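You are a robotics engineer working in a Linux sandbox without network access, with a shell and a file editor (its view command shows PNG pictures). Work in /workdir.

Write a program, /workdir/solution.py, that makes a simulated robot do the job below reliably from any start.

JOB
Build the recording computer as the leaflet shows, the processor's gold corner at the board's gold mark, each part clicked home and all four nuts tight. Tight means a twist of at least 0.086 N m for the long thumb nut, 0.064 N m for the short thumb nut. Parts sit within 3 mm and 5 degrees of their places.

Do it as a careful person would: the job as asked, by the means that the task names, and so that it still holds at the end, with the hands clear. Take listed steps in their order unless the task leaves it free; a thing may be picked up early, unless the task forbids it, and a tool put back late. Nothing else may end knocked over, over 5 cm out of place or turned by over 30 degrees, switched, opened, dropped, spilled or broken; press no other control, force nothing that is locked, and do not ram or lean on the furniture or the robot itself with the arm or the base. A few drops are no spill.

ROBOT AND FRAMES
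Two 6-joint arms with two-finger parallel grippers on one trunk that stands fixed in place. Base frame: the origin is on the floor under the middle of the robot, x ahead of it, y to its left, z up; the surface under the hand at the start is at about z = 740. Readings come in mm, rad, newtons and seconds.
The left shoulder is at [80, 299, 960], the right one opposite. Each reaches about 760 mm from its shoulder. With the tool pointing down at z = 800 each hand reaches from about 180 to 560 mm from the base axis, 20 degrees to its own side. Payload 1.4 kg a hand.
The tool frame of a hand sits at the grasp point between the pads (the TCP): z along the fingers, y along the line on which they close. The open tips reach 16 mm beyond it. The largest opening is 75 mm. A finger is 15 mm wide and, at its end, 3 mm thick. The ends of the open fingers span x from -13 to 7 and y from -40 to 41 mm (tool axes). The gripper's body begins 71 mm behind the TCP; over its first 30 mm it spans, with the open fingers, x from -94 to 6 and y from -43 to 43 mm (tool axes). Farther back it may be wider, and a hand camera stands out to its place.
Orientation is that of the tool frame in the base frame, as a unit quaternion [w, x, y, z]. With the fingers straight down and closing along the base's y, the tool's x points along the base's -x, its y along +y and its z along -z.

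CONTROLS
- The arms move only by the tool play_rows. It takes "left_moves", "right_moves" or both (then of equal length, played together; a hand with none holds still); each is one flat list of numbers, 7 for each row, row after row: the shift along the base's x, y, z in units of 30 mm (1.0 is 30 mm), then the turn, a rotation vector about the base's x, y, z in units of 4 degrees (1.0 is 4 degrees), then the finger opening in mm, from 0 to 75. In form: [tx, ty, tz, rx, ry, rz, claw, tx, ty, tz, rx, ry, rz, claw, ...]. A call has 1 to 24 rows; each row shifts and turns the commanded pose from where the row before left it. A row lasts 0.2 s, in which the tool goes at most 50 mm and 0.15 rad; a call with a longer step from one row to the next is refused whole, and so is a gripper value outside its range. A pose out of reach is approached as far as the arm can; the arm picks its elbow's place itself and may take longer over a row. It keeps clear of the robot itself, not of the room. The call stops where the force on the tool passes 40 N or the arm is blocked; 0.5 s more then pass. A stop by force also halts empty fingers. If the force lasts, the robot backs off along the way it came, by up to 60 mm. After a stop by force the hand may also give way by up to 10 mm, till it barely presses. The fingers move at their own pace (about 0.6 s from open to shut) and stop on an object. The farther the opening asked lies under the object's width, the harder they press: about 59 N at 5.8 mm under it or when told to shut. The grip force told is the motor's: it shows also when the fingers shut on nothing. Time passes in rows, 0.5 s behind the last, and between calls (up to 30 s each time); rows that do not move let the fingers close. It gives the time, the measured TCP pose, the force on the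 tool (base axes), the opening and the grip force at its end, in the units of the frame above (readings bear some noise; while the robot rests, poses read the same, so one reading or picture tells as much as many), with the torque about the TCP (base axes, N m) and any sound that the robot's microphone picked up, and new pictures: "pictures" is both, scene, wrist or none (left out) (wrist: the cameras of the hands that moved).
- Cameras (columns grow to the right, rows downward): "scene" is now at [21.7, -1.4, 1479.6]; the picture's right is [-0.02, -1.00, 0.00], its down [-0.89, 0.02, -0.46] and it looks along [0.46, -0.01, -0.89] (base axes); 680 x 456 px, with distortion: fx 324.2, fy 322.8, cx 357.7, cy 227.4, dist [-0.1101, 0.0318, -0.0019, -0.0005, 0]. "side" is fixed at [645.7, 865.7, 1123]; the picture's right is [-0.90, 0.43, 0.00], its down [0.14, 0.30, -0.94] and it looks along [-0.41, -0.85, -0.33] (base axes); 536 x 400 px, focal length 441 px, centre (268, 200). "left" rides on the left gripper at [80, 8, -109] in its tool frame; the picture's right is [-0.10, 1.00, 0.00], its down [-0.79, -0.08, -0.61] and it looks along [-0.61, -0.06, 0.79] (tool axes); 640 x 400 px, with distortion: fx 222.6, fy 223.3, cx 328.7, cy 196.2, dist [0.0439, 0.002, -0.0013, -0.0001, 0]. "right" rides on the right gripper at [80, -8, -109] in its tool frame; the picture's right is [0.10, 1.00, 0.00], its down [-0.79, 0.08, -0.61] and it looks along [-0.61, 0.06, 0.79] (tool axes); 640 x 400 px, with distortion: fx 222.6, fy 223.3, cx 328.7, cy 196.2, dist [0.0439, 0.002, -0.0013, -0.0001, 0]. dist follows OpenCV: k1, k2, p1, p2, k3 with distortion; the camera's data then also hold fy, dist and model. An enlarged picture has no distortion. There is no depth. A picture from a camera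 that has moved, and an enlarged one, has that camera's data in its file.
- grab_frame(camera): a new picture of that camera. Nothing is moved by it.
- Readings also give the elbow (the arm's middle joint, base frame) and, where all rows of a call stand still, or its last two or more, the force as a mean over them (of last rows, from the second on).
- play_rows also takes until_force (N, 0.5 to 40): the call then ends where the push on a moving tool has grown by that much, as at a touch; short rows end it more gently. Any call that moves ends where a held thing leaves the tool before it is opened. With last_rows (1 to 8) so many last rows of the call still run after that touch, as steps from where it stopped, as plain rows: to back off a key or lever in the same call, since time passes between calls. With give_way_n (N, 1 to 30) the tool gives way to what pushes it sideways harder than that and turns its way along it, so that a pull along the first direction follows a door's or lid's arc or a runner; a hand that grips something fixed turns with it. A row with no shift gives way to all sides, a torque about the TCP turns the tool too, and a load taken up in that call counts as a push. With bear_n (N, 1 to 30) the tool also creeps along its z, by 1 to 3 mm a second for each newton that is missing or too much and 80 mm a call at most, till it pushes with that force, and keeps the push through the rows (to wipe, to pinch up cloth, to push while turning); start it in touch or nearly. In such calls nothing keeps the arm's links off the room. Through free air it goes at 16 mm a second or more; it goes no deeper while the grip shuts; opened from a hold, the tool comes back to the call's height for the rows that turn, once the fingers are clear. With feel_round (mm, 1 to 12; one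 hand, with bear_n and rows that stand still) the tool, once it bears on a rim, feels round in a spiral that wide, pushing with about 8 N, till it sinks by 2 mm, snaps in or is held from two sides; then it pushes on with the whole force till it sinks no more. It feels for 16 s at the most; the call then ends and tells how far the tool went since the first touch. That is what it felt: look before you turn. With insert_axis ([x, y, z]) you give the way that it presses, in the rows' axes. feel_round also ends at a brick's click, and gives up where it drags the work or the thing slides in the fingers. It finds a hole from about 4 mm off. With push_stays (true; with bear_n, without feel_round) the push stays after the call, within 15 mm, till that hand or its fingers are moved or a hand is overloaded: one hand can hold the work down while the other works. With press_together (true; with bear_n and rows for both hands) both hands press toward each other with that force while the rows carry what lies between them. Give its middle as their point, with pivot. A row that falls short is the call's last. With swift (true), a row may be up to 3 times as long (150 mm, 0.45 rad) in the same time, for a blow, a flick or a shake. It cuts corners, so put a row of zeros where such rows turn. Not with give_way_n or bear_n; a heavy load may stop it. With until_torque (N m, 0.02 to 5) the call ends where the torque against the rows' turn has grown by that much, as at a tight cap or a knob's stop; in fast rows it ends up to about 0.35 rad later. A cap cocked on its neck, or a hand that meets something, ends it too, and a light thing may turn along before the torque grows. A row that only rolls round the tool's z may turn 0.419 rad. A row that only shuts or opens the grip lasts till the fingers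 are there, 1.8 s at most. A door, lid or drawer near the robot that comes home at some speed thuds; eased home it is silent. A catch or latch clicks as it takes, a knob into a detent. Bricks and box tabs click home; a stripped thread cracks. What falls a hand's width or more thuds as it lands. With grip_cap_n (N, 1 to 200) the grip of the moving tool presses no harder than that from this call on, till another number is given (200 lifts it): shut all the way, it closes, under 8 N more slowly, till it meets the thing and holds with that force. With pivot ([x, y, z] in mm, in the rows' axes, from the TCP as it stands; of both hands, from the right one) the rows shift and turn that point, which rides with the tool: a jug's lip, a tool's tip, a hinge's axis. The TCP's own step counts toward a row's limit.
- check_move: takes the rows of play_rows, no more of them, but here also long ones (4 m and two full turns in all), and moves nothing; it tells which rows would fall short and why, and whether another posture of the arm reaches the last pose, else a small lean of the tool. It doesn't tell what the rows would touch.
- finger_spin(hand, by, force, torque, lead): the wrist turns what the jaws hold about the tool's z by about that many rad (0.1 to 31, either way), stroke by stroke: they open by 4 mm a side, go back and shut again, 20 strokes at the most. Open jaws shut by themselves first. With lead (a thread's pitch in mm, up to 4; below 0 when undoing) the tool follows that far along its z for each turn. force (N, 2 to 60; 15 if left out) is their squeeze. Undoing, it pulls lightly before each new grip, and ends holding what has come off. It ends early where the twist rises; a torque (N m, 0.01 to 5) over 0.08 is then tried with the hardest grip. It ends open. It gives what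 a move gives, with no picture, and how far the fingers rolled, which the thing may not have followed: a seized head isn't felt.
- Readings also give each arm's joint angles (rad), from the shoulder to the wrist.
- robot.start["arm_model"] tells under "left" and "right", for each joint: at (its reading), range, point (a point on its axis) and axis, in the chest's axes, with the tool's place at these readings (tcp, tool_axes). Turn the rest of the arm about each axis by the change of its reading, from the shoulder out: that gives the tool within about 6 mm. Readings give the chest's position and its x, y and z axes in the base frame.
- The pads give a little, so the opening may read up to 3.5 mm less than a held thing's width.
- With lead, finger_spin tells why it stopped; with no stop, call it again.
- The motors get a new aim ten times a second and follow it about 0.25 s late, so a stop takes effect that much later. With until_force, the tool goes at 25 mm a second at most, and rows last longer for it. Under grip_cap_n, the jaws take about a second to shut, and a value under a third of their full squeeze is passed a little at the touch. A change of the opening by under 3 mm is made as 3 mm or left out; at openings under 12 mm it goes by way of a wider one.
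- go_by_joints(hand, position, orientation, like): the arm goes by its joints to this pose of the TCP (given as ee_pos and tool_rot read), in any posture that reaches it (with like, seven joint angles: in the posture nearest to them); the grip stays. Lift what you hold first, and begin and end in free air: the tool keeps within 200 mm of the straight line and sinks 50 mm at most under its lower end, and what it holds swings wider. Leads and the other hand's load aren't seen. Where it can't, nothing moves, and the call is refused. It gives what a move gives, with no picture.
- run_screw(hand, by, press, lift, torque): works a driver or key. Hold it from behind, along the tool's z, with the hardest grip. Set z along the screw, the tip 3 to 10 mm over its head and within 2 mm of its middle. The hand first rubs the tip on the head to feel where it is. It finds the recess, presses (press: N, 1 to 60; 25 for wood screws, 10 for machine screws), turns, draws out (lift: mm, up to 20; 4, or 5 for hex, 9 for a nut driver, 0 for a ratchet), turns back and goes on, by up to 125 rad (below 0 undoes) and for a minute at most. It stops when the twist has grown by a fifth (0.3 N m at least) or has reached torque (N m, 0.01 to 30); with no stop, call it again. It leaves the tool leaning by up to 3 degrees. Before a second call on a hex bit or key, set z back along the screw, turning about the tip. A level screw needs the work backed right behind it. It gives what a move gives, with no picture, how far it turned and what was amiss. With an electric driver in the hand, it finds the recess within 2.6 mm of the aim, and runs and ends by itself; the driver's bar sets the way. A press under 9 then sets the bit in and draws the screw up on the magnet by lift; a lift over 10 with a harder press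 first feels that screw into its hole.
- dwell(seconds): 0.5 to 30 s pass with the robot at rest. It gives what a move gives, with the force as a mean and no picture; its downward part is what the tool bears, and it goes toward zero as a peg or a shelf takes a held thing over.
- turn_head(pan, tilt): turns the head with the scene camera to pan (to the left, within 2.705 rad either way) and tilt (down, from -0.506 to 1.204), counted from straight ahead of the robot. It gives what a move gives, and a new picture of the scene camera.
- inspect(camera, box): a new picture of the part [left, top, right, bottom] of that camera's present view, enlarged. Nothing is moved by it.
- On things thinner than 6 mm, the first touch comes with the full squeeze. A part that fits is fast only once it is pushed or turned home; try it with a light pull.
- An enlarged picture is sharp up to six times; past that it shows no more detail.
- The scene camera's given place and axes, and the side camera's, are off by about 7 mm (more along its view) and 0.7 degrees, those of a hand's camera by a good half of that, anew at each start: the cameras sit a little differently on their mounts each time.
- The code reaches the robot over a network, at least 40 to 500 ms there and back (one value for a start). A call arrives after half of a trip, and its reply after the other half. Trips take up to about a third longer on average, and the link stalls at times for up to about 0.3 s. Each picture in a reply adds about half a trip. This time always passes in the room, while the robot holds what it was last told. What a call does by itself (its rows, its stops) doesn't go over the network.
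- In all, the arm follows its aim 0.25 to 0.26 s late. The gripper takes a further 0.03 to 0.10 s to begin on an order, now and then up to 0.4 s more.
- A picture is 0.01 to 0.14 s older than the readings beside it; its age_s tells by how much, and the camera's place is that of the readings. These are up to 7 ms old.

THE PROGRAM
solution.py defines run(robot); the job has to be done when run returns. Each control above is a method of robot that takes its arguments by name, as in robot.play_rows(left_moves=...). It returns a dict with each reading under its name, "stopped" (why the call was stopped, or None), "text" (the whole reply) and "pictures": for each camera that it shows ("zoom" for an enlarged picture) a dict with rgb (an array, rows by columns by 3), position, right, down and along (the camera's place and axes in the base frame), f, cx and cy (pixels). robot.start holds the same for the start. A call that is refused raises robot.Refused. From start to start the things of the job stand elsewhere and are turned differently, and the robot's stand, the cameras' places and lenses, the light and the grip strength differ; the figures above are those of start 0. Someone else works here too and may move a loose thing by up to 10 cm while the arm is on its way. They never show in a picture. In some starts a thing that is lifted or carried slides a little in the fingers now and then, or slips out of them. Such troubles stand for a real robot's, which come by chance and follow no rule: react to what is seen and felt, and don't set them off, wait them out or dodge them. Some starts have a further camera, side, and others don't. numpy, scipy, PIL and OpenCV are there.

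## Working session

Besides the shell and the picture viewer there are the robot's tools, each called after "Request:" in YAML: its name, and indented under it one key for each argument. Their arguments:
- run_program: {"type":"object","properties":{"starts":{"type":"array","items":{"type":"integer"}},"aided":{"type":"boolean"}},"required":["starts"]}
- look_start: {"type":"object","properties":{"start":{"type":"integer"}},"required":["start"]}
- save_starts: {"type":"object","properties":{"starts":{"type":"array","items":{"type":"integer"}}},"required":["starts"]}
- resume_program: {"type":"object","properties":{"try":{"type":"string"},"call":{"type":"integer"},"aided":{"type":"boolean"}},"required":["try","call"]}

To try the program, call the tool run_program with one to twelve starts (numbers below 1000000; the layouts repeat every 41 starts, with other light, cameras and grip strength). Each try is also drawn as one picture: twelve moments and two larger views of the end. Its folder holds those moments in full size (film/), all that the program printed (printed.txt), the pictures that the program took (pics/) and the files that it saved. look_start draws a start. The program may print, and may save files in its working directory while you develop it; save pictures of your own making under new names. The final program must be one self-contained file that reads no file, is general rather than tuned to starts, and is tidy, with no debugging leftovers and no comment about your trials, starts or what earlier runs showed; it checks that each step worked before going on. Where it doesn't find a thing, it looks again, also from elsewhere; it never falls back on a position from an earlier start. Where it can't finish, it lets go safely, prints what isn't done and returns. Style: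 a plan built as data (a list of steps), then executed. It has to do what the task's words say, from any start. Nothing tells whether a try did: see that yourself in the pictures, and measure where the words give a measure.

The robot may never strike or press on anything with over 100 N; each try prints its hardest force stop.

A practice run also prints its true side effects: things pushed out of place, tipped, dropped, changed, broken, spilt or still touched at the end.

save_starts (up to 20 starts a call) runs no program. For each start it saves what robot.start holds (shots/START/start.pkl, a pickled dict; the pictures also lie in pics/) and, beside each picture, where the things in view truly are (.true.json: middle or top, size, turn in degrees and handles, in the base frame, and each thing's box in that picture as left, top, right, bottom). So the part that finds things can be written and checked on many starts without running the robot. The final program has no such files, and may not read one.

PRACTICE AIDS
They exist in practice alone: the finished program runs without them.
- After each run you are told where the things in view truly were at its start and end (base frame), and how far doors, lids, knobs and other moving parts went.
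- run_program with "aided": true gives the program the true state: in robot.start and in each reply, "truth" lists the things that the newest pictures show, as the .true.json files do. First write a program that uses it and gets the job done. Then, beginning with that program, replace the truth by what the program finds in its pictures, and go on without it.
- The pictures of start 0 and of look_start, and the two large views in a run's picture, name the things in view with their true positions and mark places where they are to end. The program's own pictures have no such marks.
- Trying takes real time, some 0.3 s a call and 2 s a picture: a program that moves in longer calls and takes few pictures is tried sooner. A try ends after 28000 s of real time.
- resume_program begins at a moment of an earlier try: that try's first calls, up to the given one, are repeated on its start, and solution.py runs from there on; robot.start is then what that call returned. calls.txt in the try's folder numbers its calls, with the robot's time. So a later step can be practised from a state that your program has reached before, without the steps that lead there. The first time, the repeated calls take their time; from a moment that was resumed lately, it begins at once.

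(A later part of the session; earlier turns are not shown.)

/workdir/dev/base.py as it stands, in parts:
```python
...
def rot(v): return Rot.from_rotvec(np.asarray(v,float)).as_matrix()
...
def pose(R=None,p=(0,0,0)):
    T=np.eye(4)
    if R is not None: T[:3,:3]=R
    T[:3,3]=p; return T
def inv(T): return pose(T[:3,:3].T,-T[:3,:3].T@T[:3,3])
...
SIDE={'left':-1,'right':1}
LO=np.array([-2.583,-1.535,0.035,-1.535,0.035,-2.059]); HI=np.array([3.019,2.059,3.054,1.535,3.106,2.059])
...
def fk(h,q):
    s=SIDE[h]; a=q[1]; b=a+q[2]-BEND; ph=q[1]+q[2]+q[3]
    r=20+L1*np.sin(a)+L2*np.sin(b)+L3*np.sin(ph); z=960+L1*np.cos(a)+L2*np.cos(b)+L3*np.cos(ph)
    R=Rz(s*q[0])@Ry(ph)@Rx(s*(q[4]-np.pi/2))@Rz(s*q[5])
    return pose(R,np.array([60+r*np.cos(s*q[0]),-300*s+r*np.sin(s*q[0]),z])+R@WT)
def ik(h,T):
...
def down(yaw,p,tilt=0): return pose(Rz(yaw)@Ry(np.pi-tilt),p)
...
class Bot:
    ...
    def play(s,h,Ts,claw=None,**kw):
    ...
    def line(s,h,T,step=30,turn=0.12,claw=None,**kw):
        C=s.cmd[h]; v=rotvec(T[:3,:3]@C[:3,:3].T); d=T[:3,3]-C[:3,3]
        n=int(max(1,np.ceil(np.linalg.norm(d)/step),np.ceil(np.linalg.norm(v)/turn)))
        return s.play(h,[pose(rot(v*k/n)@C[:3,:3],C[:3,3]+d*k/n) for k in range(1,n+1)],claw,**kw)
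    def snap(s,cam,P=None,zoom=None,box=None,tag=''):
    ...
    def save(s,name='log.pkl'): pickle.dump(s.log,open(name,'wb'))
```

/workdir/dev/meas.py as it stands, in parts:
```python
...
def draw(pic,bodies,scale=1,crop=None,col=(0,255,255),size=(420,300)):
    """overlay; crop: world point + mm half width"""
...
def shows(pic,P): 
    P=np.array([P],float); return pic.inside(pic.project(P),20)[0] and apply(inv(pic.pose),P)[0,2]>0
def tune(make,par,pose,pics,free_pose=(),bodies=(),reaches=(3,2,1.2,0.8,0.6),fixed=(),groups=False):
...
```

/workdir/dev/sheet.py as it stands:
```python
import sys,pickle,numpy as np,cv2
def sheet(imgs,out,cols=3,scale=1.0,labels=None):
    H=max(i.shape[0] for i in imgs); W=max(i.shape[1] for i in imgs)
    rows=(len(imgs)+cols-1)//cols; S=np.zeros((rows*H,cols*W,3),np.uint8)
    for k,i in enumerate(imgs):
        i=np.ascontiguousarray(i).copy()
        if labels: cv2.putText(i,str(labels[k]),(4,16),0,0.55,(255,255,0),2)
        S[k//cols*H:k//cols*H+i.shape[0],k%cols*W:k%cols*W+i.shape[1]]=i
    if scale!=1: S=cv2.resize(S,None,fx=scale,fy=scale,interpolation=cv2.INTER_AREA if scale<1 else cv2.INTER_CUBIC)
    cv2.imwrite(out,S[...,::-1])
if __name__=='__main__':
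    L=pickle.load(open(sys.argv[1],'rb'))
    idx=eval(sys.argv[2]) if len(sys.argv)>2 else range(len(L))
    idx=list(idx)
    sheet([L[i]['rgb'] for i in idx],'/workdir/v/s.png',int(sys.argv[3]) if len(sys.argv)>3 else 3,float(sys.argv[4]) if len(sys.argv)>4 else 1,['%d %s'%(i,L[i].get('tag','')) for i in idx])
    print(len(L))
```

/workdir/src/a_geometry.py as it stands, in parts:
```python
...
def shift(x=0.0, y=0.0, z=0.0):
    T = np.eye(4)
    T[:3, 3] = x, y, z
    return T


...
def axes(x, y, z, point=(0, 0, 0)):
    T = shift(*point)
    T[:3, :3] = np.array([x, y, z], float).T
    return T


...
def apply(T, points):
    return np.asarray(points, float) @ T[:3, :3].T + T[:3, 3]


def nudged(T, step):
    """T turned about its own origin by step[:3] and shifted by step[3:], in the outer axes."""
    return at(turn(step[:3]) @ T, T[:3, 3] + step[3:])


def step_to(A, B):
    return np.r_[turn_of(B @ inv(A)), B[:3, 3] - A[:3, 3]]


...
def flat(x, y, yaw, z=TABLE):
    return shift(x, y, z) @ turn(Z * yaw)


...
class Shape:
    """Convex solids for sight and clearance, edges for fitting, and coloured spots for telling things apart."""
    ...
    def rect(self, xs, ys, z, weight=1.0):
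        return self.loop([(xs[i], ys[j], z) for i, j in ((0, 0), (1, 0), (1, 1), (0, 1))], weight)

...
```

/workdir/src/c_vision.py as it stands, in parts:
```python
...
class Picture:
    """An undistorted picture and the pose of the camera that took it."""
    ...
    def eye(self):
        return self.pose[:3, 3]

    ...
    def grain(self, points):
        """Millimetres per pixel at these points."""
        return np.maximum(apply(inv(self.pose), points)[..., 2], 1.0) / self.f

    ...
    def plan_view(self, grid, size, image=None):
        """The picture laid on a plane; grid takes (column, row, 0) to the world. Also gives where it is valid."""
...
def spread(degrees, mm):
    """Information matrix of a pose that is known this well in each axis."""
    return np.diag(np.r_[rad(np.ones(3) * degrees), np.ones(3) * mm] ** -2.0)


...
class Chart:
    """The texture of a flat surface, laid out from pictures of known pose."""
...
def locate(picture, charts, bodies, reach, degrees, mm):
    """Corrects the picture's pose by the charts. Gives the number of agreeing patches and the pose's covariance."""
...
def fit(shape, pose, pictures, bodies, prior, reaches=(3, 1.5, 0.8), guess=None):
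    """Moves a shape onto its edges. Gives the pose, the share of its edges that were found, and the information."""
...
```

View /workdir/v/s.png

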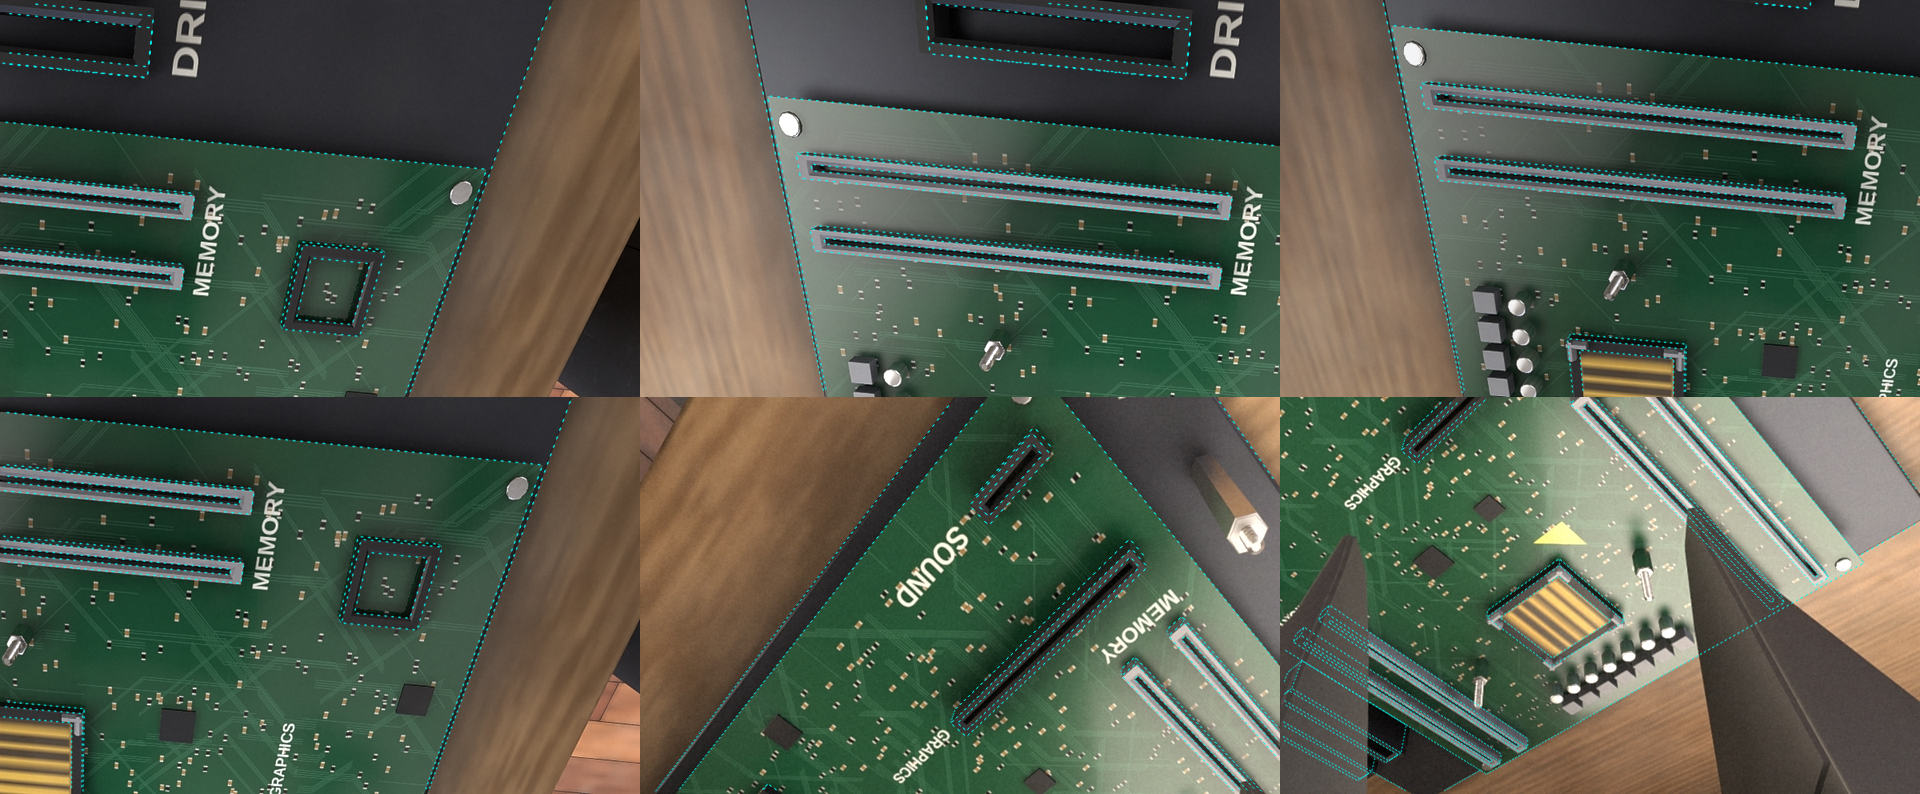

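```bash
cd /workdir/dev && cat > m_world.py <<'EOF'
from meas import *
T4=pickle.load(open('/workdir/dev/T004.pkl','rb')); par,B0=pickle.load(open('board_par.pkl','rb'))
L4=pickle.load(open('/workdir/runs/004_start0/log.pkl','rb')); L5=pickle.load(open('/workdir/runs/005_start0/log.pkl','rb')); L6=pickle.load(open('/workdir/runs/006_start0/log.pkl','rb'))
BW=flat(380,40,rad(-89))@shift(-18,0,0)
def world(T,ZP):
    T=inv(B0)@T; return BW@at(T,(T[:3,3]-[-21.38,10.77,14])/1.0215+[0,0,ZP])
for ZP in (16.6,17.6,18.6,17.6):
    S=world(T4['scene'],ZP)
    table=Chart([Picture(p,S) for p in L5[1:16]],np.eye(4),(130,760),(-650,700),740,1.0,36)
    pcb=Chart([Picture(p,S) for p in L4[:12]],BW,(-122,122),(-122,122),ZP,0.5,16)
    for i in (12,19,20,27):
        p=Picture(L4[i],world(T4[L4[i]['tag']],ZP)); T0=p.pose
        n,C=locate(p,[table],[(Shape().box((-156,192),(-130,130),(0,18)),BW)],5,4,15); s=step_to(T0,p.pose)
        print(ZP,i,n,np.degrees(s[:3]),s[3:])
print(step_to(Picture(L4[0]).told,S))
pics=[]
for run,L in ((4,L4),(5,L5),(6,L6[:-1])):
    poses={}
    for i,q in enumerate(L):
        if q['box'] is None: continue
        p=Picture(q); key=(q['cam'],tuple(np.round(p.told[:3,3],0)))
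        if q['cam']=='scene': poses[key]=S
        elif run==4: poses[key]=world(T4[q['tag']],ZP)
        elif key not in poses:
            if q['cam']=='side': p0=Picture(pickle.load(open('/workdir/shots/0/start.pkl','rb'))['pictures']['side']); poses[key]=p.told
            else:
                n,C=locate(p,[table],[],35,4,15); n,C=locate(p,[table,pcb],[(Shape().box((-156,192),(-130,130),(0,17)),BW)],5,4,15); poses[key]=p.pose; print(run,i,n,end='; ')
        p.pose=poses[key]; p.cache={}; p.run,p.i,p.cam,p.group,p.raw=run,i,q['cam'],(run,)+key,{k:v for k,v in q.items() if k!='rgb'}; pics.append(p)
pickle.dump((pics,BW),open('world0.pkl','wb'))
EOF
python3 m_world.py
```

```text
16.6 12 46 [-0.04 -0.01  0.01] [-4.58  1.42  5.91]
16.6 19 64 [-0.08  0.   -0.03] [-3.62  1.32  6.19]
16.6 20 25 [ 0.26 -0.27  0.12] [-5.29 -4.67  4.8 ]
16.6 27 16 [-0.19 -0.99 -0.19] [-3.37 -1.28 -2.79]
17.6 12 48 [-0.01  0.02  0.02] [-3.9   1.25  5.27]
17.6 19 68 [-0.08  0.   -0.03] [-3.2   1.26  5.53]
17.6 20 44 [-0.01  0.03 -0.02] [-3.49 -2.31  5.25]
17.6 27 54 [ 0.01 -0.   -0.01] [-2.22 -1.77  5.71]
18.6 12 53 [-0.    0.02  0.02] [-3.41  1.05  4.6 ]
18.6 19 68 [-0.06  0.01 -0.02] [-2.75  1.07  4.87]
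18.6 20 34 [-0.01  0.02 -0.01] [-3.14 -2.08  4.65]
18.6 27 56 [ 0.01 -0.01 -0.01] [-1.94 -1.57  5.04]
17.6 12 48 [-0.01  0.02  0.02] [-3.9   1.25  5.27]
17.6 19 68 [-0.08  0.   -0.03] [-3.2   1.26  5.53]
17.6 20 44 [-0.01  0.03 -0.02] [-3.49 -2.31  5.25]
17.6 27 54 [ 0.01 -0.   -0.01] [-2.22 -1.77  5.71]
[  0.     0.     0.01  -0.76  -7.4  -11.67]
5 26 57; 5 32 42; 5 39 46; 5 44 76; 5 47 94; 5 51 54; 5 52 33; 5 54 48; 5 57 45; 5 58 78; 5 59 42; 5 61 34; 5 65 14; 5 68 68; 5 71 22; 6 18 80; 6 21 60; 6 23 64; 6 26 37; 6 27 19; 
```

```bash
cd /workdir/dev && sed -i 's/for ZP in (16.6,17.6,18.6,17.6)/for ZP in (24.6,26.6,25.6)/; s/(0,18))/(0,25))/; s/(0,17))/(0,25))/' m_world.py && python3 m_world.py
```

```text
24.6 12 44 [-0.01  0.02  0.02] [-0.51  0.51  0.98]
24.6 19 57 [-0.07  0.01 -0.03] [-0.31  0.62  1.11]
24.6 20 37 [ 0.02  0.05 -0.03] [ 0.09 -0.73  1.06]
24.6 27 52 [ 0. -0.  0.] [0.02 0.51 1.2 ]
26.6 12 44 [-0.03 -0.    0.01] [ 0.3   0.41 -0.22]
26.6 19 65 [-0.09  0.   -0.04] [ 0.44  0.62 -0.14]
26.6 20 38 [ 0.    0.05 -0.02] [ 1.04  0.07 -0.23]
26.6 27 53 [0. 0. 0.] [ 0.68  1.08 -0.05]
25.6 12 43 [-0.01  0.01  0.02] [-0.07  0.41  0.37]
25.6 19 66 [-0.08  0.02 -0.03] [0.1  0.64 0.53]
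25.6 20 36 [ 0.    0.07 -0.03] [ 0.73 -0.17  0.4 ]
25.6 27 52 [ 0. -0.  0.] [0.32 0.78 0.57]
[ 0.    0.    0.01 -0.76 -7.4  -3.67]
5 26 60; 5 32 42; 5 39 46; 5 44 74; 5 47 102; 5 51 103; 5 52 11; 5 54 87; 5 57 55; 5 58 80; 5 59 37; 5 61 34; 5 65 13; 5 68 71; 5 71 112; 6 18 83; 6 21 66; 6 23 141; 6 26 48; 6 27 12; 
```

```bash
cd /workdir && cat > solution.py <<'EOF'
import sys; sys.path.insert(0,'/workdir/dev')
from base import *
def run(robot):
    b=Bot(robot)
    b.line('right',down(-0.3,[200,-560,1000]),40)
    b.snap('side',[380,40,780],2.2,tag='sideboard')
    C=np.array(b.cam['side']['position']); P=np.array([330,350,900.]); d=P-C; az=np.arctan2(d[1],d[0])
    for yaw in (az+np.pi,az+np.pi/2,az+np.pi*0.75,az+0.2):
        T=down(yaw,P); print(ik('left',T))
        b.line('left',T,claw=40); b.line('left',T); b.snap('left',box=[80,0,560,300],tag='own'); b.snap('side',P+[0,0,80],2,tag='g'); b.snap('side',P+[0,0,25],4,tag='g')
    for w in (75,55,35,15,0):
        b.line('left',T,claw=w); b.line('left',T); b.snap('left',box=[200,120,440,270],tag='w%d'%w)
    b.line('left',down(0.3,[200,560,1000]),40,claw=75)
    rng=np.random.default_rng(0)
    for h,c in (('right',[370,-110,920]),('left',[370,200,920])):
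        n=0
        while n<30:
            T=pose(rot([rng.normal()*0.3,rng.normal()*0.3,0]))@down(rng.uniform(-1.7,1.7)+0.5*SIDE[h],[0,0,0]); T[:3,3]=np.array(c)+rng.uniform(-1,1,3)*[120,130,25]
            q=ik(h,T)
            if q is None or (np.minimum(q-LO,HI-q)<0.05).any() or T[2,2]>-0.85: continue
            q0=b.q(h); b.play(h,[fk(h,q0+(q-q0)*k) for k in np.linspace(0,1,int(abs(q-q0).max()/0.07)+4)[1:]]); b.snap(h,box=[80,0,560,300],tag='cal'); n+=1
            if n%5==0:
                for k in range(3):
                    b.line(h,pose(rot(rng.normal(size=3)*0.015)@T[:3,:3],T[:3,3]+rng.normal(size=3)*4)); b.snap(h,box=[80,0,560,300],tag='small')
        b.line(h,down(0.3*-SIDE[h],[200,-560*SIDE[h],1000]),40)
    b.save()
EOF
cd dev && sed -i 's/for ZP in (24.6,26.6,25.6)/for ZP in (26.4,)/' m_world.py && sed -i "s/if q\['cam'\]=='scene': poses\[key\]=S/if q['cam']=='scene': poses[key]=S@inv(Picture(L4[3]).told)@p.told/; s/Picture(p,S) for p in L5/Picture(p,S@inv(Picture(L4[3]).told)@Picture(p).told) for p in L5/; s/pickle.dump((pics,BW),/pickle.dump((table,pcb),open('charts0.pkl','wb')); pickle.dump((pics,BW),/; s/key=(q\['cam'\],tuple(np.round(p.told\[:3,3\],0)))/key=(q['cam'],tuple(np.round(p.told[:3,3],0)) if run!=5 else q['tag'])/" m_world.py && python3 m_world.py
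```

```text
26.4 12 44 [-0.03 -0.    0.01] [ 0.21  0.43 -0.1 ]
26.4 19 65 [-0.09  0.   -0.04] [ 0.36  0.63 -0.02]
26.4 20 38 [ 0.01  0.05 -0.02] [ 0.97  0.01 -0.1 ]
26.4 27 53 [ 0. -0.  0.] [0.61 1.02 0.07]
[ 0.    0.    0.01 -0.76 -7.4  -2.87]
5 26 58; 5 32 43; 5 39 50; 5 44 74; 5 47 100; 5 51 109; 5 54 88; 5 57 53; 5 61 36; 5 65 15; 5 68 74; 5 71 105; 5 75 107; 5 77 118; 5 81 128; 6 18 83; 6 21 73; 6 23 144; 6 26 47; 6 27 20; 
```

Request:
run_program:
  starts: [0]

```text
start 0: the program ran to its end; ended at 401 s after 251 calls; force stops 0; side effects: none; picture: runs/007_start0/film.png
truly, at the start (base frame, mm): open computer frame middle [380.0, 40.0, 791.0], turned -89.0 degrees; processor middle [437.0, -381.0, 769.0], turned -66.0 degrees; heat sink middle [447.0, -242.0, 760.0], turned 163.0 degrees; long thumb nut middle [221.0, -200.0, 773.0], turned 39.0 degrees; long thumb nut middle [250.0, -271.0, 773.0], turned 56.0 degrees; cooling fan middle [556.0, -251.0, 750.0], turned -92.0 degrees; memory stick middle [521.0, 365.0, 766.0], turned -94.0 degrees; memory stick middle [518.0, 331.0, 766.0], turned -94.0 degrees; memory stick middle [515.0, 299.0, 766.0], turned -94.0 degrees; memory stick middle [513.0, 267.0, 766.0], turned -94.0 degrees; chip cooler middle [613.0, -114.0, 750.0], turned -8.0 degrees; graphics card middle [330.0, 373.0, 780.0], turned -85.0 degrees; sound card middle [270.0, 387.0, 779.0], turned -85.0 degrees; short thumb nut middle [343.0, -302.0, 748.0], turned -158.0 degrees; short thumb nut middle [322.0, -401.0, 748.0], turned -3.0 degrees; drive middle [458.0, -428.0, 795.0], turned -66.0 degrees
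truly, at the end (base frame, mm): open computer frame middle [380.0, 40.0, 791.0], turned -89.0 degrees; processor middle [437.0, -381.0, 769.0], turned -66.0 degrees; heat sink middle [447.0, -242.0, 760.0], turned 163.0 degrees; long thumb nut middle [221.0, -200.0, 773.0], turned 39.0 degrees; long thumb nut middle [250.0, -271.0, 773.0], turned 56.0 degrees; cooling fan middle [556.0, -251.0, 750.0], turned -92.0 degrees; memory stick middle [521.0, 365.0, 766.0], turned -94.0 degrees; memory stick middle [518.0, 331.0, 766.0], turned -94.0 degrees; memory stick middle [515.0, 299.0, 766.0], turned -94.0 degrees; memory stick middle [513.0, 267.0, 766.0], turned -94.0 degrees; chip cooler middle [613.0, -114.0, 750.0], turned -8.0 degrees; graphics card middle [330.0, 373.0, 780.0], turned -85.0 degrees; sound card middle [270.0, 387.0, 779.0], turned -85.0 degrees; short thumb nut middle [343.0, -302.0, 748.0], turned -158.0 degrees; short thumb nut middle [322.0, -401.0, 748.0], turned -3.0 degrees; drive middle [458.0, -428.0, 795.0], turned -66.0 degrees
[-0.29031249  0.17672563  1.95528087  1.00958615  1.57079633  0.73115829]
[-0.08766007  0.18741265  1.94246033  1.01171967  1.57079633 -0.63698562]
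[-0.19042315  0.22301626  1.89887101  1.01970538  1.57079633  0.04564947]
[-0.03394562 -0.01085742  2.16002783  0.99242225  1.57079633 -1.9540675 ]
```

```bash
cd /workdir/dev && cat > m_arm.py <<'EOF'
from meas import *
import base, os
L=pickle.load(open('/workdir/runs/007_start0/log.pkl','rb')); table,pcb=pickle.load(open('charts0.pkl','rb')); BW=pcb.frame
if not os.path.exists('loc7.pkl'):
    out={}
    for i,q in enumerate(L):
        if q['tag'] in('cal','small','own'):
            p=Picture(q); n,C=locate(p,[table],[(Shape().box((-156,192),(-130,130),(0,25)),BW)],35,4,15); n,C=locate(p,[table,pcb],[(Shape().box((-156,192),(-130,130),(0,25)),BW)],8,4,15); out[i]=(n,p.pose)
    pickle.dump(out,open('loc7.pkl','wb'))
out=pickle.load(open('loc7.pkl','rb')); print([v[0] for v in out.values()])
from scipy.optimize import least_squares
def grav(h,q):
    a=q[1]; b=a+q[2]-0.24; ph=q[1]+q[2]+q[3]
    def U(q):
        a=q[1]; b=a+q[2]-0.24; T=base.fk(h,q); ph=q[1]+q[2]+q[3]
        z1=264*np.cos(a); z2=z1+252*np.cos(b); z3=z2+74*np.cos(ph)
        return 9.81e-3*(1.47*z1/2+0.98*(z1+z2)/2+0.47*(z2+z3)/2+0.4*z3+0.9*apply(T,[-42,0,-95])[2])
    return np.array([-(U(q+1e-4*e)-U(q))/1e-4 for e in np.eye(6)])
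for h in HANDS:
    idx=[i for i in out if L[i]['cam']==h and out[i][0]>25]
    Q=np.array([base.ik(h,L[i]['tcp']) for i in idx]); Qr=np.array([L[i]['q'] for i in idx])
    Mt=[inv(L[i]['tcp'])@Picture(L[i]).told for i in idx]; M=nudged(Mt[0],np.mean([step_to(Mt[0],m) for m in Mt],0))
    Q=np.array([base.ik(h,Picture(L[i]).told@inv(M)) for i in idx]); print('mount',M[:3,3],np.abs(Q-Qr).max(0)*1000)
    G=np.array([grav(h,q) for q in Q]); D=np.sign(np.vstack([Q[:1]*0,np.diff(Q,axis=0)]))
    for name,F in (('off',[1+0*Q]),('off+g',[1+0*Q,G]),('off+g+sg',[1+0*Q,G,np.tanh(G/0.05)]),('+dir',[1+0*Q,G,np.tanh(G/0.05),D]),('+lin',[1+0*Q,G,np.tanh(G/0.05),D,Q-Q.mean(0)])):
        def model(x,k): return nudged(np.eye(4),x[:6])@base.fk(h,Q[k]+sum(f[k]*x[12+6*j:18+6*j] for j,f in enumerate(F)))@nudged(M,x[6:12])
        def res(x): return np.concatenate([step_to(model(x,k),out[i][1])*[200,200,200,1,1,1] for k,i in enumerate(idx)]+[x*np.r_[[20,20,20,.05,.05,.05],[30,30,30,.1,.1,.1],[3]*6*len(F)]])
        s=least_squares(res,np.zeros(12+6*len(F)),loss='soft_l1',f_scale=0.5); r=s.fun[:6*len(idx)].reshape(-1,6)
        print(h,name,'rms deg',np.degrees(r[:,:3].std(0)/200),'mm',r[:,3:].std(0))
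        if name in('off+g+sg','+lin'): print('  base',np.degrees(s.x[:3]),s.x[3:6],'mount',np.degrees(s.x[6:9]),s.x[9:12]); print(np.degrees(s.x[12:].reshape(-1,6)))
        if name=='off+g+sg':
            Bs=nudged(np.eye(4),s.x[:6]); Mm=nudged(M,s.x[6:12]); E=[]
            for k,i in enumerate(idx):
                t=least_squares(lambda q:step_to(Bs@base.fk(h,q)@Mm,out[i][1])*[200,200,200,1,1,1],Q[k]); E.append(np.degrees(t.x-Q[k]))
            pickle.dump((Q,G,D,np.array(E),[L[i]['tag'] for i in idx]),open('arm_%s.pkl'%h,'wb'))
EOF
time python3 m_arm.py
```

```text
[43, 101, 108, 35, 132, 136, 116, 141, 110, 95, 89, 107, 98, 141, 130, 121, 93, 94, 99, 83, 118, 92, 120, 133, 119, 104, 86, 101, 63, 157, 104, 121, 146, 158, 162, 153, 55, 125, 111, 95, 104, 116, 116, 120, 107, 112, 52, 122, 151, 153, 141, 140, 104, 93, 116, 122, 111, 125, 119, 111, 120, 142, 97, 128, 109, 112, 109, 111, 115, 163, 123, 131, 141, 139, 142, 143, 139, 130, 162, 121, 138, 140, 130, 139, 110, 103, 132, 139, 99, 98, 93, 89, 116, 124, 109, 142, 127, 147, 125, 108]
mount [  79.95    8.11 -108.94] [3.4  5.02 8.58 7.19 2.48 3.8 ]
left off rms deg [0.17 0.19 0.14] mm [0.52 0.76 0.64]
left off+g rms deg [0.07 0.09 0.13] mm [0.37 0.73 0.58]
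left off+g+sg rms deg [0.07 0.09 0.13] mm [0.37 0.73 0.58]
  base [ 0.25 -1.19 -0.53] [ 6.85  3.   -0.74] mount [-0.07  0.22  0.29] [ 6.43 -3.3  -2.81]
[[-1.92  0.31  0.05 -2.03 -3.47 -4.26]
 [ 0.    0.03  0.01  0.58  0.68 -0.02]
 [-0.    0.31  0.05  0.02  0.08  0.07]]
left +dir rms deg [0.07 0.09 0.08] mm [0.33 0.56 0.57]
left +lin rms deg [0.07 0.09 0.09] mm [0.31 0.52 0.57]
  base [ 0.21 -1.19 -0.53] [ 6.53  2.06 -0.62] mount [-0.07  0.22  0.29] [ 6.49 -3.25 -2.44]
[[-1.92  0.99 -0.68 -1.89 -3.42 -4.28]
 [ 0.   -0.12  0.24  0.36  0.72 -0.06]
 [-0.    0.99 -0.68  0.    0.07 -0.1 ]
 [-0.1  -0.01  0.    0.   -0.01 -0.03]
 [ 0.05  1.27  0.02 -0.2  -0.01 -0.04]]
mount [  80.29   -7.76 -109.33] [3.86 5.43 8.94 3.55 1.93 3.66]
right off rms deg [0.2  0.19 0.13] mm [0.54 0.7  0.48]
right off+g rms deg [0.05 0.08 0.12] mm [0.5  0.66 0.33]
right off+g+sg rms deg [0.05 0.06 0.12] mm [0.51 0.64 0.32]
  base [ 0.13 -0.9   0.96] [11.73 -0.66 -0.54] mount [ 0.45 -0.13 -0.3 ] [-0.09  5.55 -4.82]
[[-0.04  0.14  0.01 -0.54  1.44  1.03]
 [-0.    0.03  0.03  0.33  0.73  0.04]
 [ 0.    0.14  0.01  0.11  0.09  0.12]]
right +dir rms deg [0.05 0.05 0.06] mm [0.34 0.36 0.32]
right +lin rms deg [0.05 0.05 0.07] mm [0.35 0.36 0.28]
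  base [ 0.1  -0.89  0.92] [11.51 -1.46 -0.42] mount [ 0.44 -0.13 -0.3 ] [ 0.07  5.71 -5.28]
[[-0.01 -0.02  0.09 -0.68  1.42  1.03]
 [ 0.    0.08 -0.01  0.62  0.15 -0.01]
 [-0.   -0.02  0.09  0.08  0.06 -0.09]
 [-0.12 -0.01  0.01 -0.   -0.01 -0.  ]
 [ 0.06 -0.41  0.01  0.37 -0.46 -0.03]]
real	1m17.351s
user	1m35.381s
sys	0m0.440s
```

```bash
cd /workdir/dev
cat > m_board2.py <<'EOF'
from meas import *
pics,BW=pickle.load(open('world0.pkl','rb'))
ZP=26.4
def make(px0,px1,py,pz,ry,rl,rw,rz,rg,re,gx0,gx1,gy,gw,gz,gg,ge,sx1,sy,cx,cy,cw,ci,cz,d1,d2,dy,dl,dw,dz,dg,de,ky,kw,kz,ki,ux,uz,ut,ur,ox,oy1,oy2,oz,ot,orr,**k):
    s=Shape(2.0); bz=ZP
    s.box((px0,px1),(-py,py),(pz-3,pz),sides=0,foot=0).box((-122,122),(-122,122),(bz-1.6,bz),sides=0,foot=0)
    for x in (-104,-82,82,104): s.box((x-rw,x+rw),(ry-rl,ry+rl),(bz,rz)).rect((x-rg,x+rg),(ry-rl+re,ry+rl-re),rz)
    for x1,y in ((gx1,gy),(sx1,sy)): s.box((gx0,x1),(y-gw,y+gw),(bz,gz)).rect((gx0+ge,x1-ge),(y-gg,y+gg),gz)
    s.box((cx-cw,cx+cw),(cy-cw,cy+cw),(bz,cz)).rect((cx-ci,cx+ci),(cy-ci,cy+ci),cz)
    for x in (d1,d2): s.box((x-dw,x+dw),(dy-dl,dy+dl),(pz,dz)).rect((x-dg,x+dg),(dy-dl+de,dy+dl-de),dz)
    s.box((-kw,kw),(ky-kw,ky+kw),(bz,kz)).rect((-ki,ki),(ky-ki,ky+ki),kz)
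    for x in (-ux,ux): s.rod(x,ky,ur,(bz,uz)).rod(x,ky,2,(uz,ut))
    for y in (oy1,oy2): s.rod(ox,y,orr,(pz,oz)).rod(ox,y,2,(oz,ot))
    return s
par=dict(px0=-156,px1=192,py=130,pz=12.8,ry=42,rl=71.3,rw=3.45,rz=32.4,rg=1.3,re=3,gx0=-111,gx1=-19.5,gy=-58,gw=4.1,gz=37.4,gg=1.5,ge=2.5,sx1=-83,sy=-103,cx=82,cy=-82,cw=14,ci=10.2,cz=31.4,d1=144,d2=172,dy=28,dl=41,dw=8.3,dz=33,dg=4.4,de=4,ky=50,kw=23.5,kz=31.4,ki=19,ux=52,uz=41,ut=59,ur=3.6,ox=-140.4,oy1=-60,oy2=-104.3,oz=90.5,ot=102,orr=4.7)
side=[p for p in pics if p.cam=='side' and p.run==6]; L7=pickle.load(open('../runs/007_start0/log.pkl','rb')); sb=Picture(L7[0])
side=[sb]+side[:12]
T,sh,_=fit(make(**par),BW,side,[],spread(2,10),(10,8,5,3,2,1.2,0.8)); print(sh,step_to(BW,T))
SIDE=BW@inv(T)@sb.pose
for p in side: p.pose=SIDE; p.group='side'
pickle.dump(SIDE,open('side0.pkl','wb'))
use=[p for p in pics if p.run==4 or (p.run==6 and p.i in range(23,28))]+side
par,B=tune(make,par,BW,use,reaches=(2.5,1.5,1.0,0.7,0.5))
def best(P,k):
    c=[p for p in use if shows(p,P)]; c.sort(key=lambda p:p.grain(np.array([P]))[0]); out=[];g=set()
    for p in c:
        if p.group not in g: g.add(p.group); out.append(p)
    return (out*3)[:k]
ims=[]
for P,w in (((0,50,35),40),((52,50,45),25),((-140,-80,90),40),((158,28,30),55)):
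    P=apply(BW,P); ims+=[draw(p,[(make(**par),BW)],crop=(P,w)) for p in best(P,4)]
sheet(ims,'/workdir/v/s.png',4,1)
EOF
python3 m_board2.py
```

```text
0.48210622497717176 [ 0.01  0.   -0.01  1.36  8.99  6.19]
px0=-155.88 px1=191.71 py=129.88 pz=12.50 ry=41.76 rl=70.92 rw=3.44 rz=32.31 rg=0.93 re=3.92 gx0=-110.49 gx1=-19.46 gy=-58.02 gw=4.04 gz=37.44 gg=2.26 ge=1.95 sx1=-82.94 sy=-103.00 cx=82.00 cy=-82.02 cw=14.03 ci=10.14 cz=31.40? d1=144.20 d2=173.06 dy=27.67 dl=40.87 dw=8.04 dz=32.60 dg=4.54 de=3.55 ky=50.01 kw=23.48 kz=31.40? ki=19.06 ux=52.00 uz=40.53 ut=58.98 ur=3.66 ox=-141.06 oy1=-60.02 oy2=-103.34 oz=91.07? ot=101.34? orr=4.56 | pose [379.69  58.   740.  ] [  0.   0. -89.]
```

View /workdir/v/s.png

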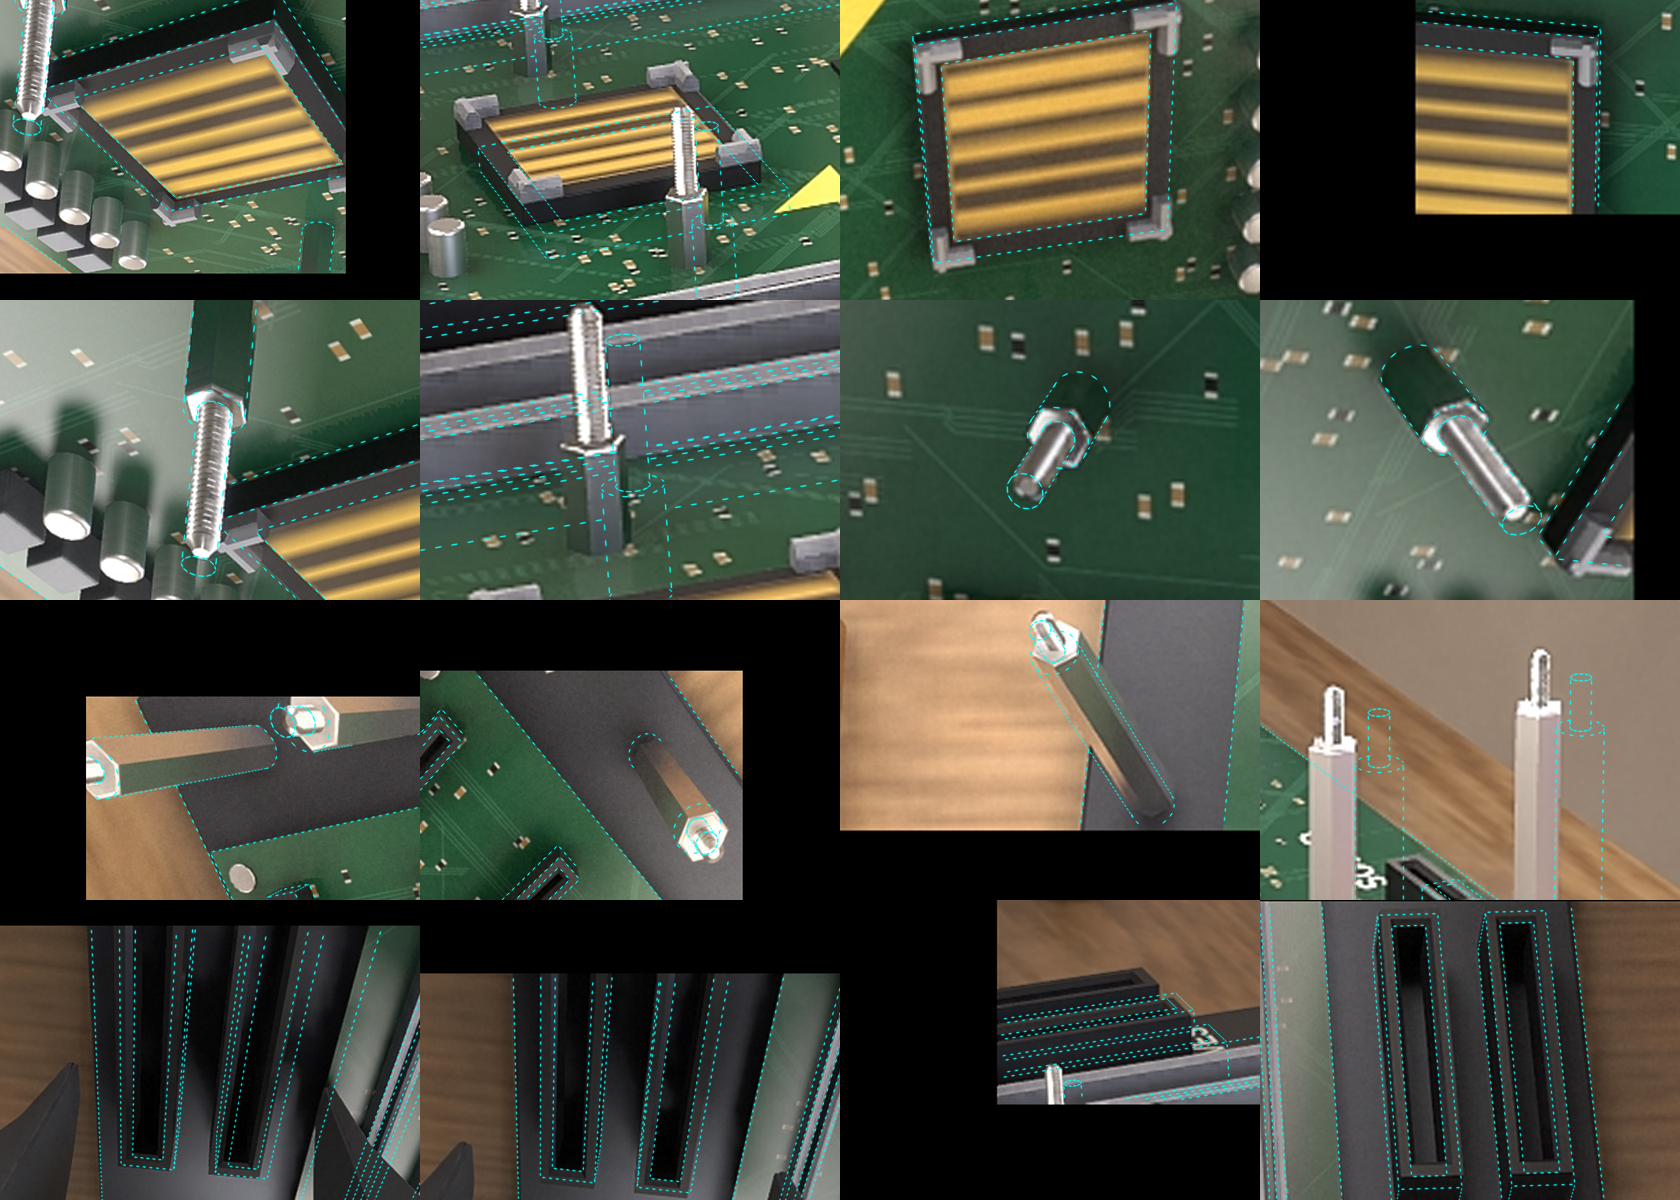

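```bash
cd /workdir/dev && python3 - <<'EOF'
s=open('m_board2.py').read()
s=s.replace("T,sh,_=fit(make(**par),BW,side,[],spread(2,10),(10,8,5,3,2,1.2,0.8))","""table,pcb=pickle.load(open('charts0.pkl','rb')); p=side[10]; print(locate(p,[pcb],[],35,0.7,7)[0])
for q in side: q.pose=p.pose
T,sh,_=fit(make(**par),BW,side,[],spread(2,10),(3,2,1.2,0.8,0.6))""")
s=s.replace("ox=-140.4,oy1=-60,oy2=-104.3,oz=90.5,ot=102","ox=-141,oy1=-60,oy2=-105,oz=91,ot=102").replace("uz=41,ut=59","uz=40.5,ut=57.5")
s=s.replace("(((0,50,35),40),((52,50,45),25),((-140,-80,90),40),((158,28,30),55))","(((52,50,45),25),((-140,-80,90),40),((158,28,30),55))")
open('m_board2.py','w').write(s)
EOF
python3 m_board2.py
```

```text
56
0.6505379007108477 [-0.   -0.    0.    0.89  1.9   1.19]
px0=-155.86 px1=191.69 py=129.84 pz=12.60 ry=41.76 rl=70.94 rw=3.47 rz=32.47 rg=0.94 re=4.20 gx0=-110.47 gx1=-19.46 gy=-58.02 gw=4.04 gz=37.46 gg=2.25 ge=1.95 sx1=-82.94 sy=-103.00 cx=82.01 cy=-82.01 cw=14.03 ci=10.15 cz=31.40? d1=144.14 d2=172.12 dy=28.07 dl=41.87 dw=7.16 dz=33.11 dg=4.51 de=3.77 ky=50.02 kw=23.50 kz=31.40? ki=19.06 ux=51.98 uz=39.92 ut=55.75 ur=3.62 ox=-141.02 oy1=-58.33 oy2=-103.14 oz=91.30 ot=100.54? orr=4.58 | pose [379.69  58.   740.  ] [  0.   0. -89.]
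```

View /workdir/v/s.png

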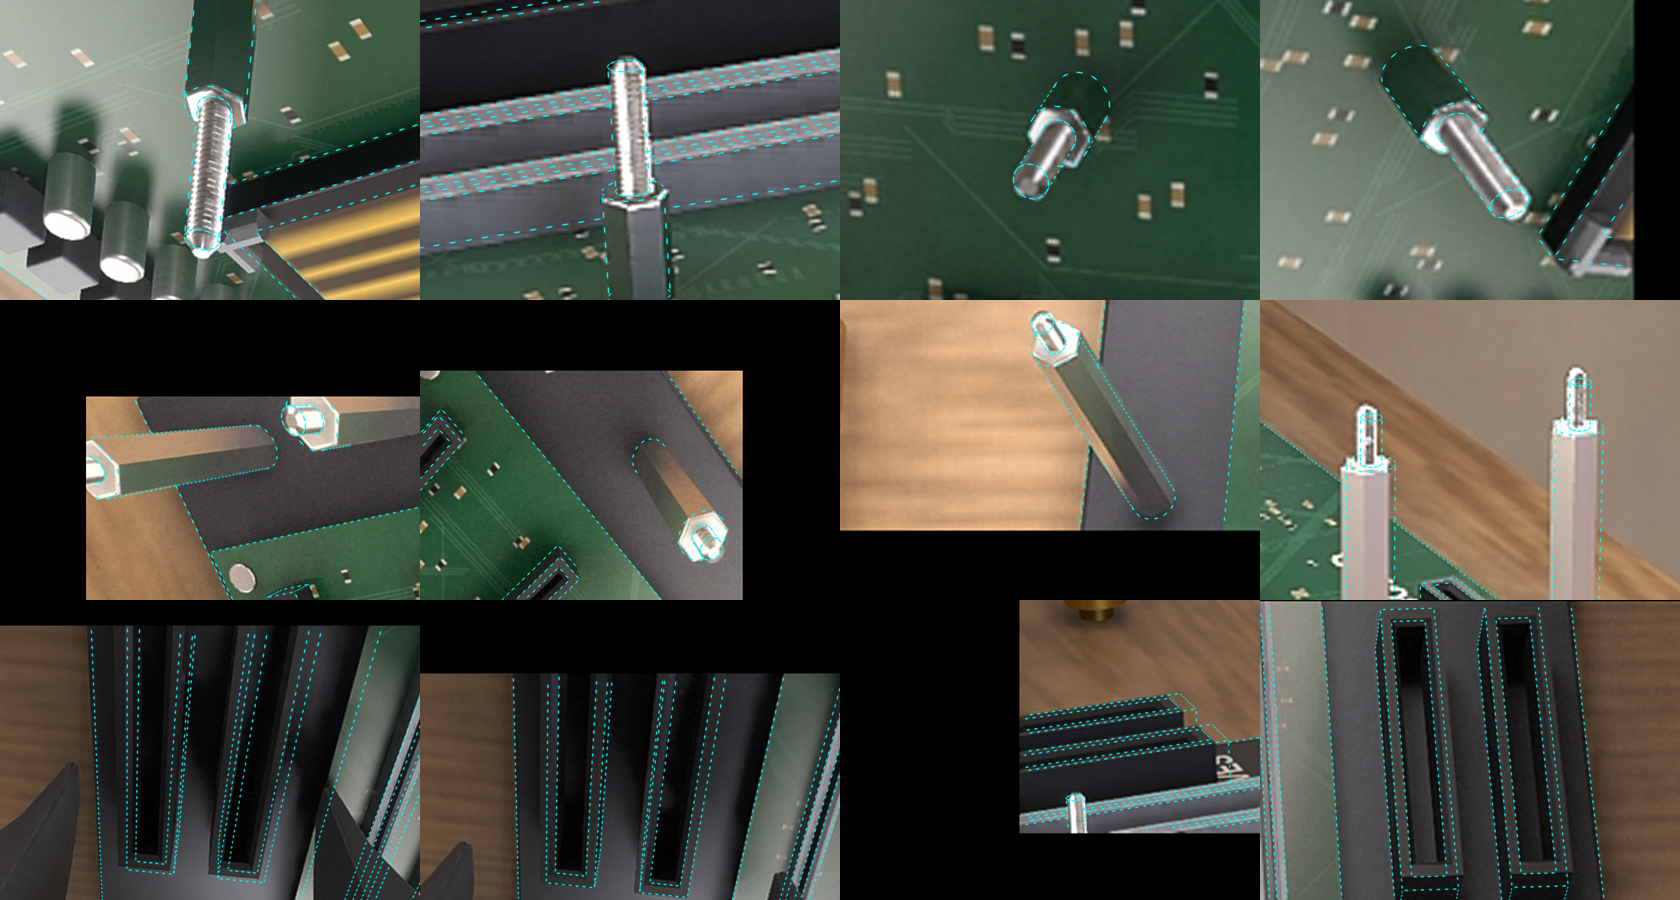

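```bash
cd /workdir/dev && cat >> meas.py <<'EOF'
def plane(pic,F,xs,ys,s,gamma=1.0,step=10):
    """rectified view on F's xy plane, y up, with ticks"""
    size=(int((xs[1]-xs[0])*s),int((ys[1]-ys[0])*s)); grid=F@shift(xs[0],ys[1],0)@np.diag([1/s,-1/s,1,1])
    im,v=pic.plan_view(grid,size); im=(255*(im/255.)**gamma*v[...,None]).astype(np.uint8); ov=im.copy()
    for x in range(int(np.ceil(xs[0]/step))*step,xs[1],step):
        u=int(round((x-xs[0])*s)); cv2.putText(im,str(x),(u-8,10),0,0.35,(255,255,0),1)
        for y in range(int(np.ceil(ys[0]/step))*step,ys[1],step):
            w=int(round((ys[1]-y)*s)); cv2.drawMarker(im,(u,w),(0,255,255),cv2.MARKER_CROSS,4,1); cv2.putText(im,str(y),(0,w+4),0,0.35,(255,255,0),1)
    return im
EOF
cat > m_grip.py <<'EOF'
from meas import *
pics,BW=pickle.load(open('world0.pkl','rb')); L=pickle.load(open('../runs/007_start0/log.pkl','rb')); out=pickle.load(open('loc7.pkl','rb')); SIDE=pickle.load(open('side0.pkl','rb'))
M=nudged(inv(L[1]['tcp'])@Picture(L[1]).told,np.r_[rad([-0.07,0.22,0.29]),6.45,-3.3,-2.7])
ims=[]
for k,(i,F) in enumerate(((1,axes(Y,-Z,-X)),(4,axes(X,-Z,Y,(0,20,0))),(10,axes(Y,-Z,-X)))):
    T=out[i][1]@inv(M); p=Picture(L[i+2],SIDE); print(apply(inv(T),p.eye),L[i]['width'])
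    ims.append(plane(p,T@F,(-60,60) if k!=1 else (-90,30),(-25,85),5,0.6))
    if k<2: ims.append(plane(Picture(L[i+1],SIDE),T@F,(-120,120),(-25,195),2.5,0.6,20))
bay=[p for p in pics if shows(p,apply(BW,(158,28,30))) and p.grain(apply(BW,[(158,28,30)]))[0]<0.8]
print([(p.run,p.i) for p in bay])
sheet(ims,'/workdir/v/s.png',3,1)
sheet([plane(p,BW@shift(0,0,32.6),(130,188),(-22,78),5,0.5) for p in bay[:6]],'/workdir/v/t.png',6,1)
EOF
python3 m_grip.py
```

```text
[-605.66   18.86 -221.75] 39.9
[  20.88  601.37 -234.26] 39.9
[ 595.45   96.72 -235.77] 39.9
[(4, 3), (4, 6), (4, 9), (4, 19), (4, 21), (4, 30), (5, 2), (5, 7), (5, 8), (5, 12), (5, 13), (5, 26), (5, 47), (5, 73), (5, 79), (6, 0), (6, 1), (6, 2), (6, 5), (6, 9), (6, 11), (6, 18), (6, 26), (6, 27)]
```

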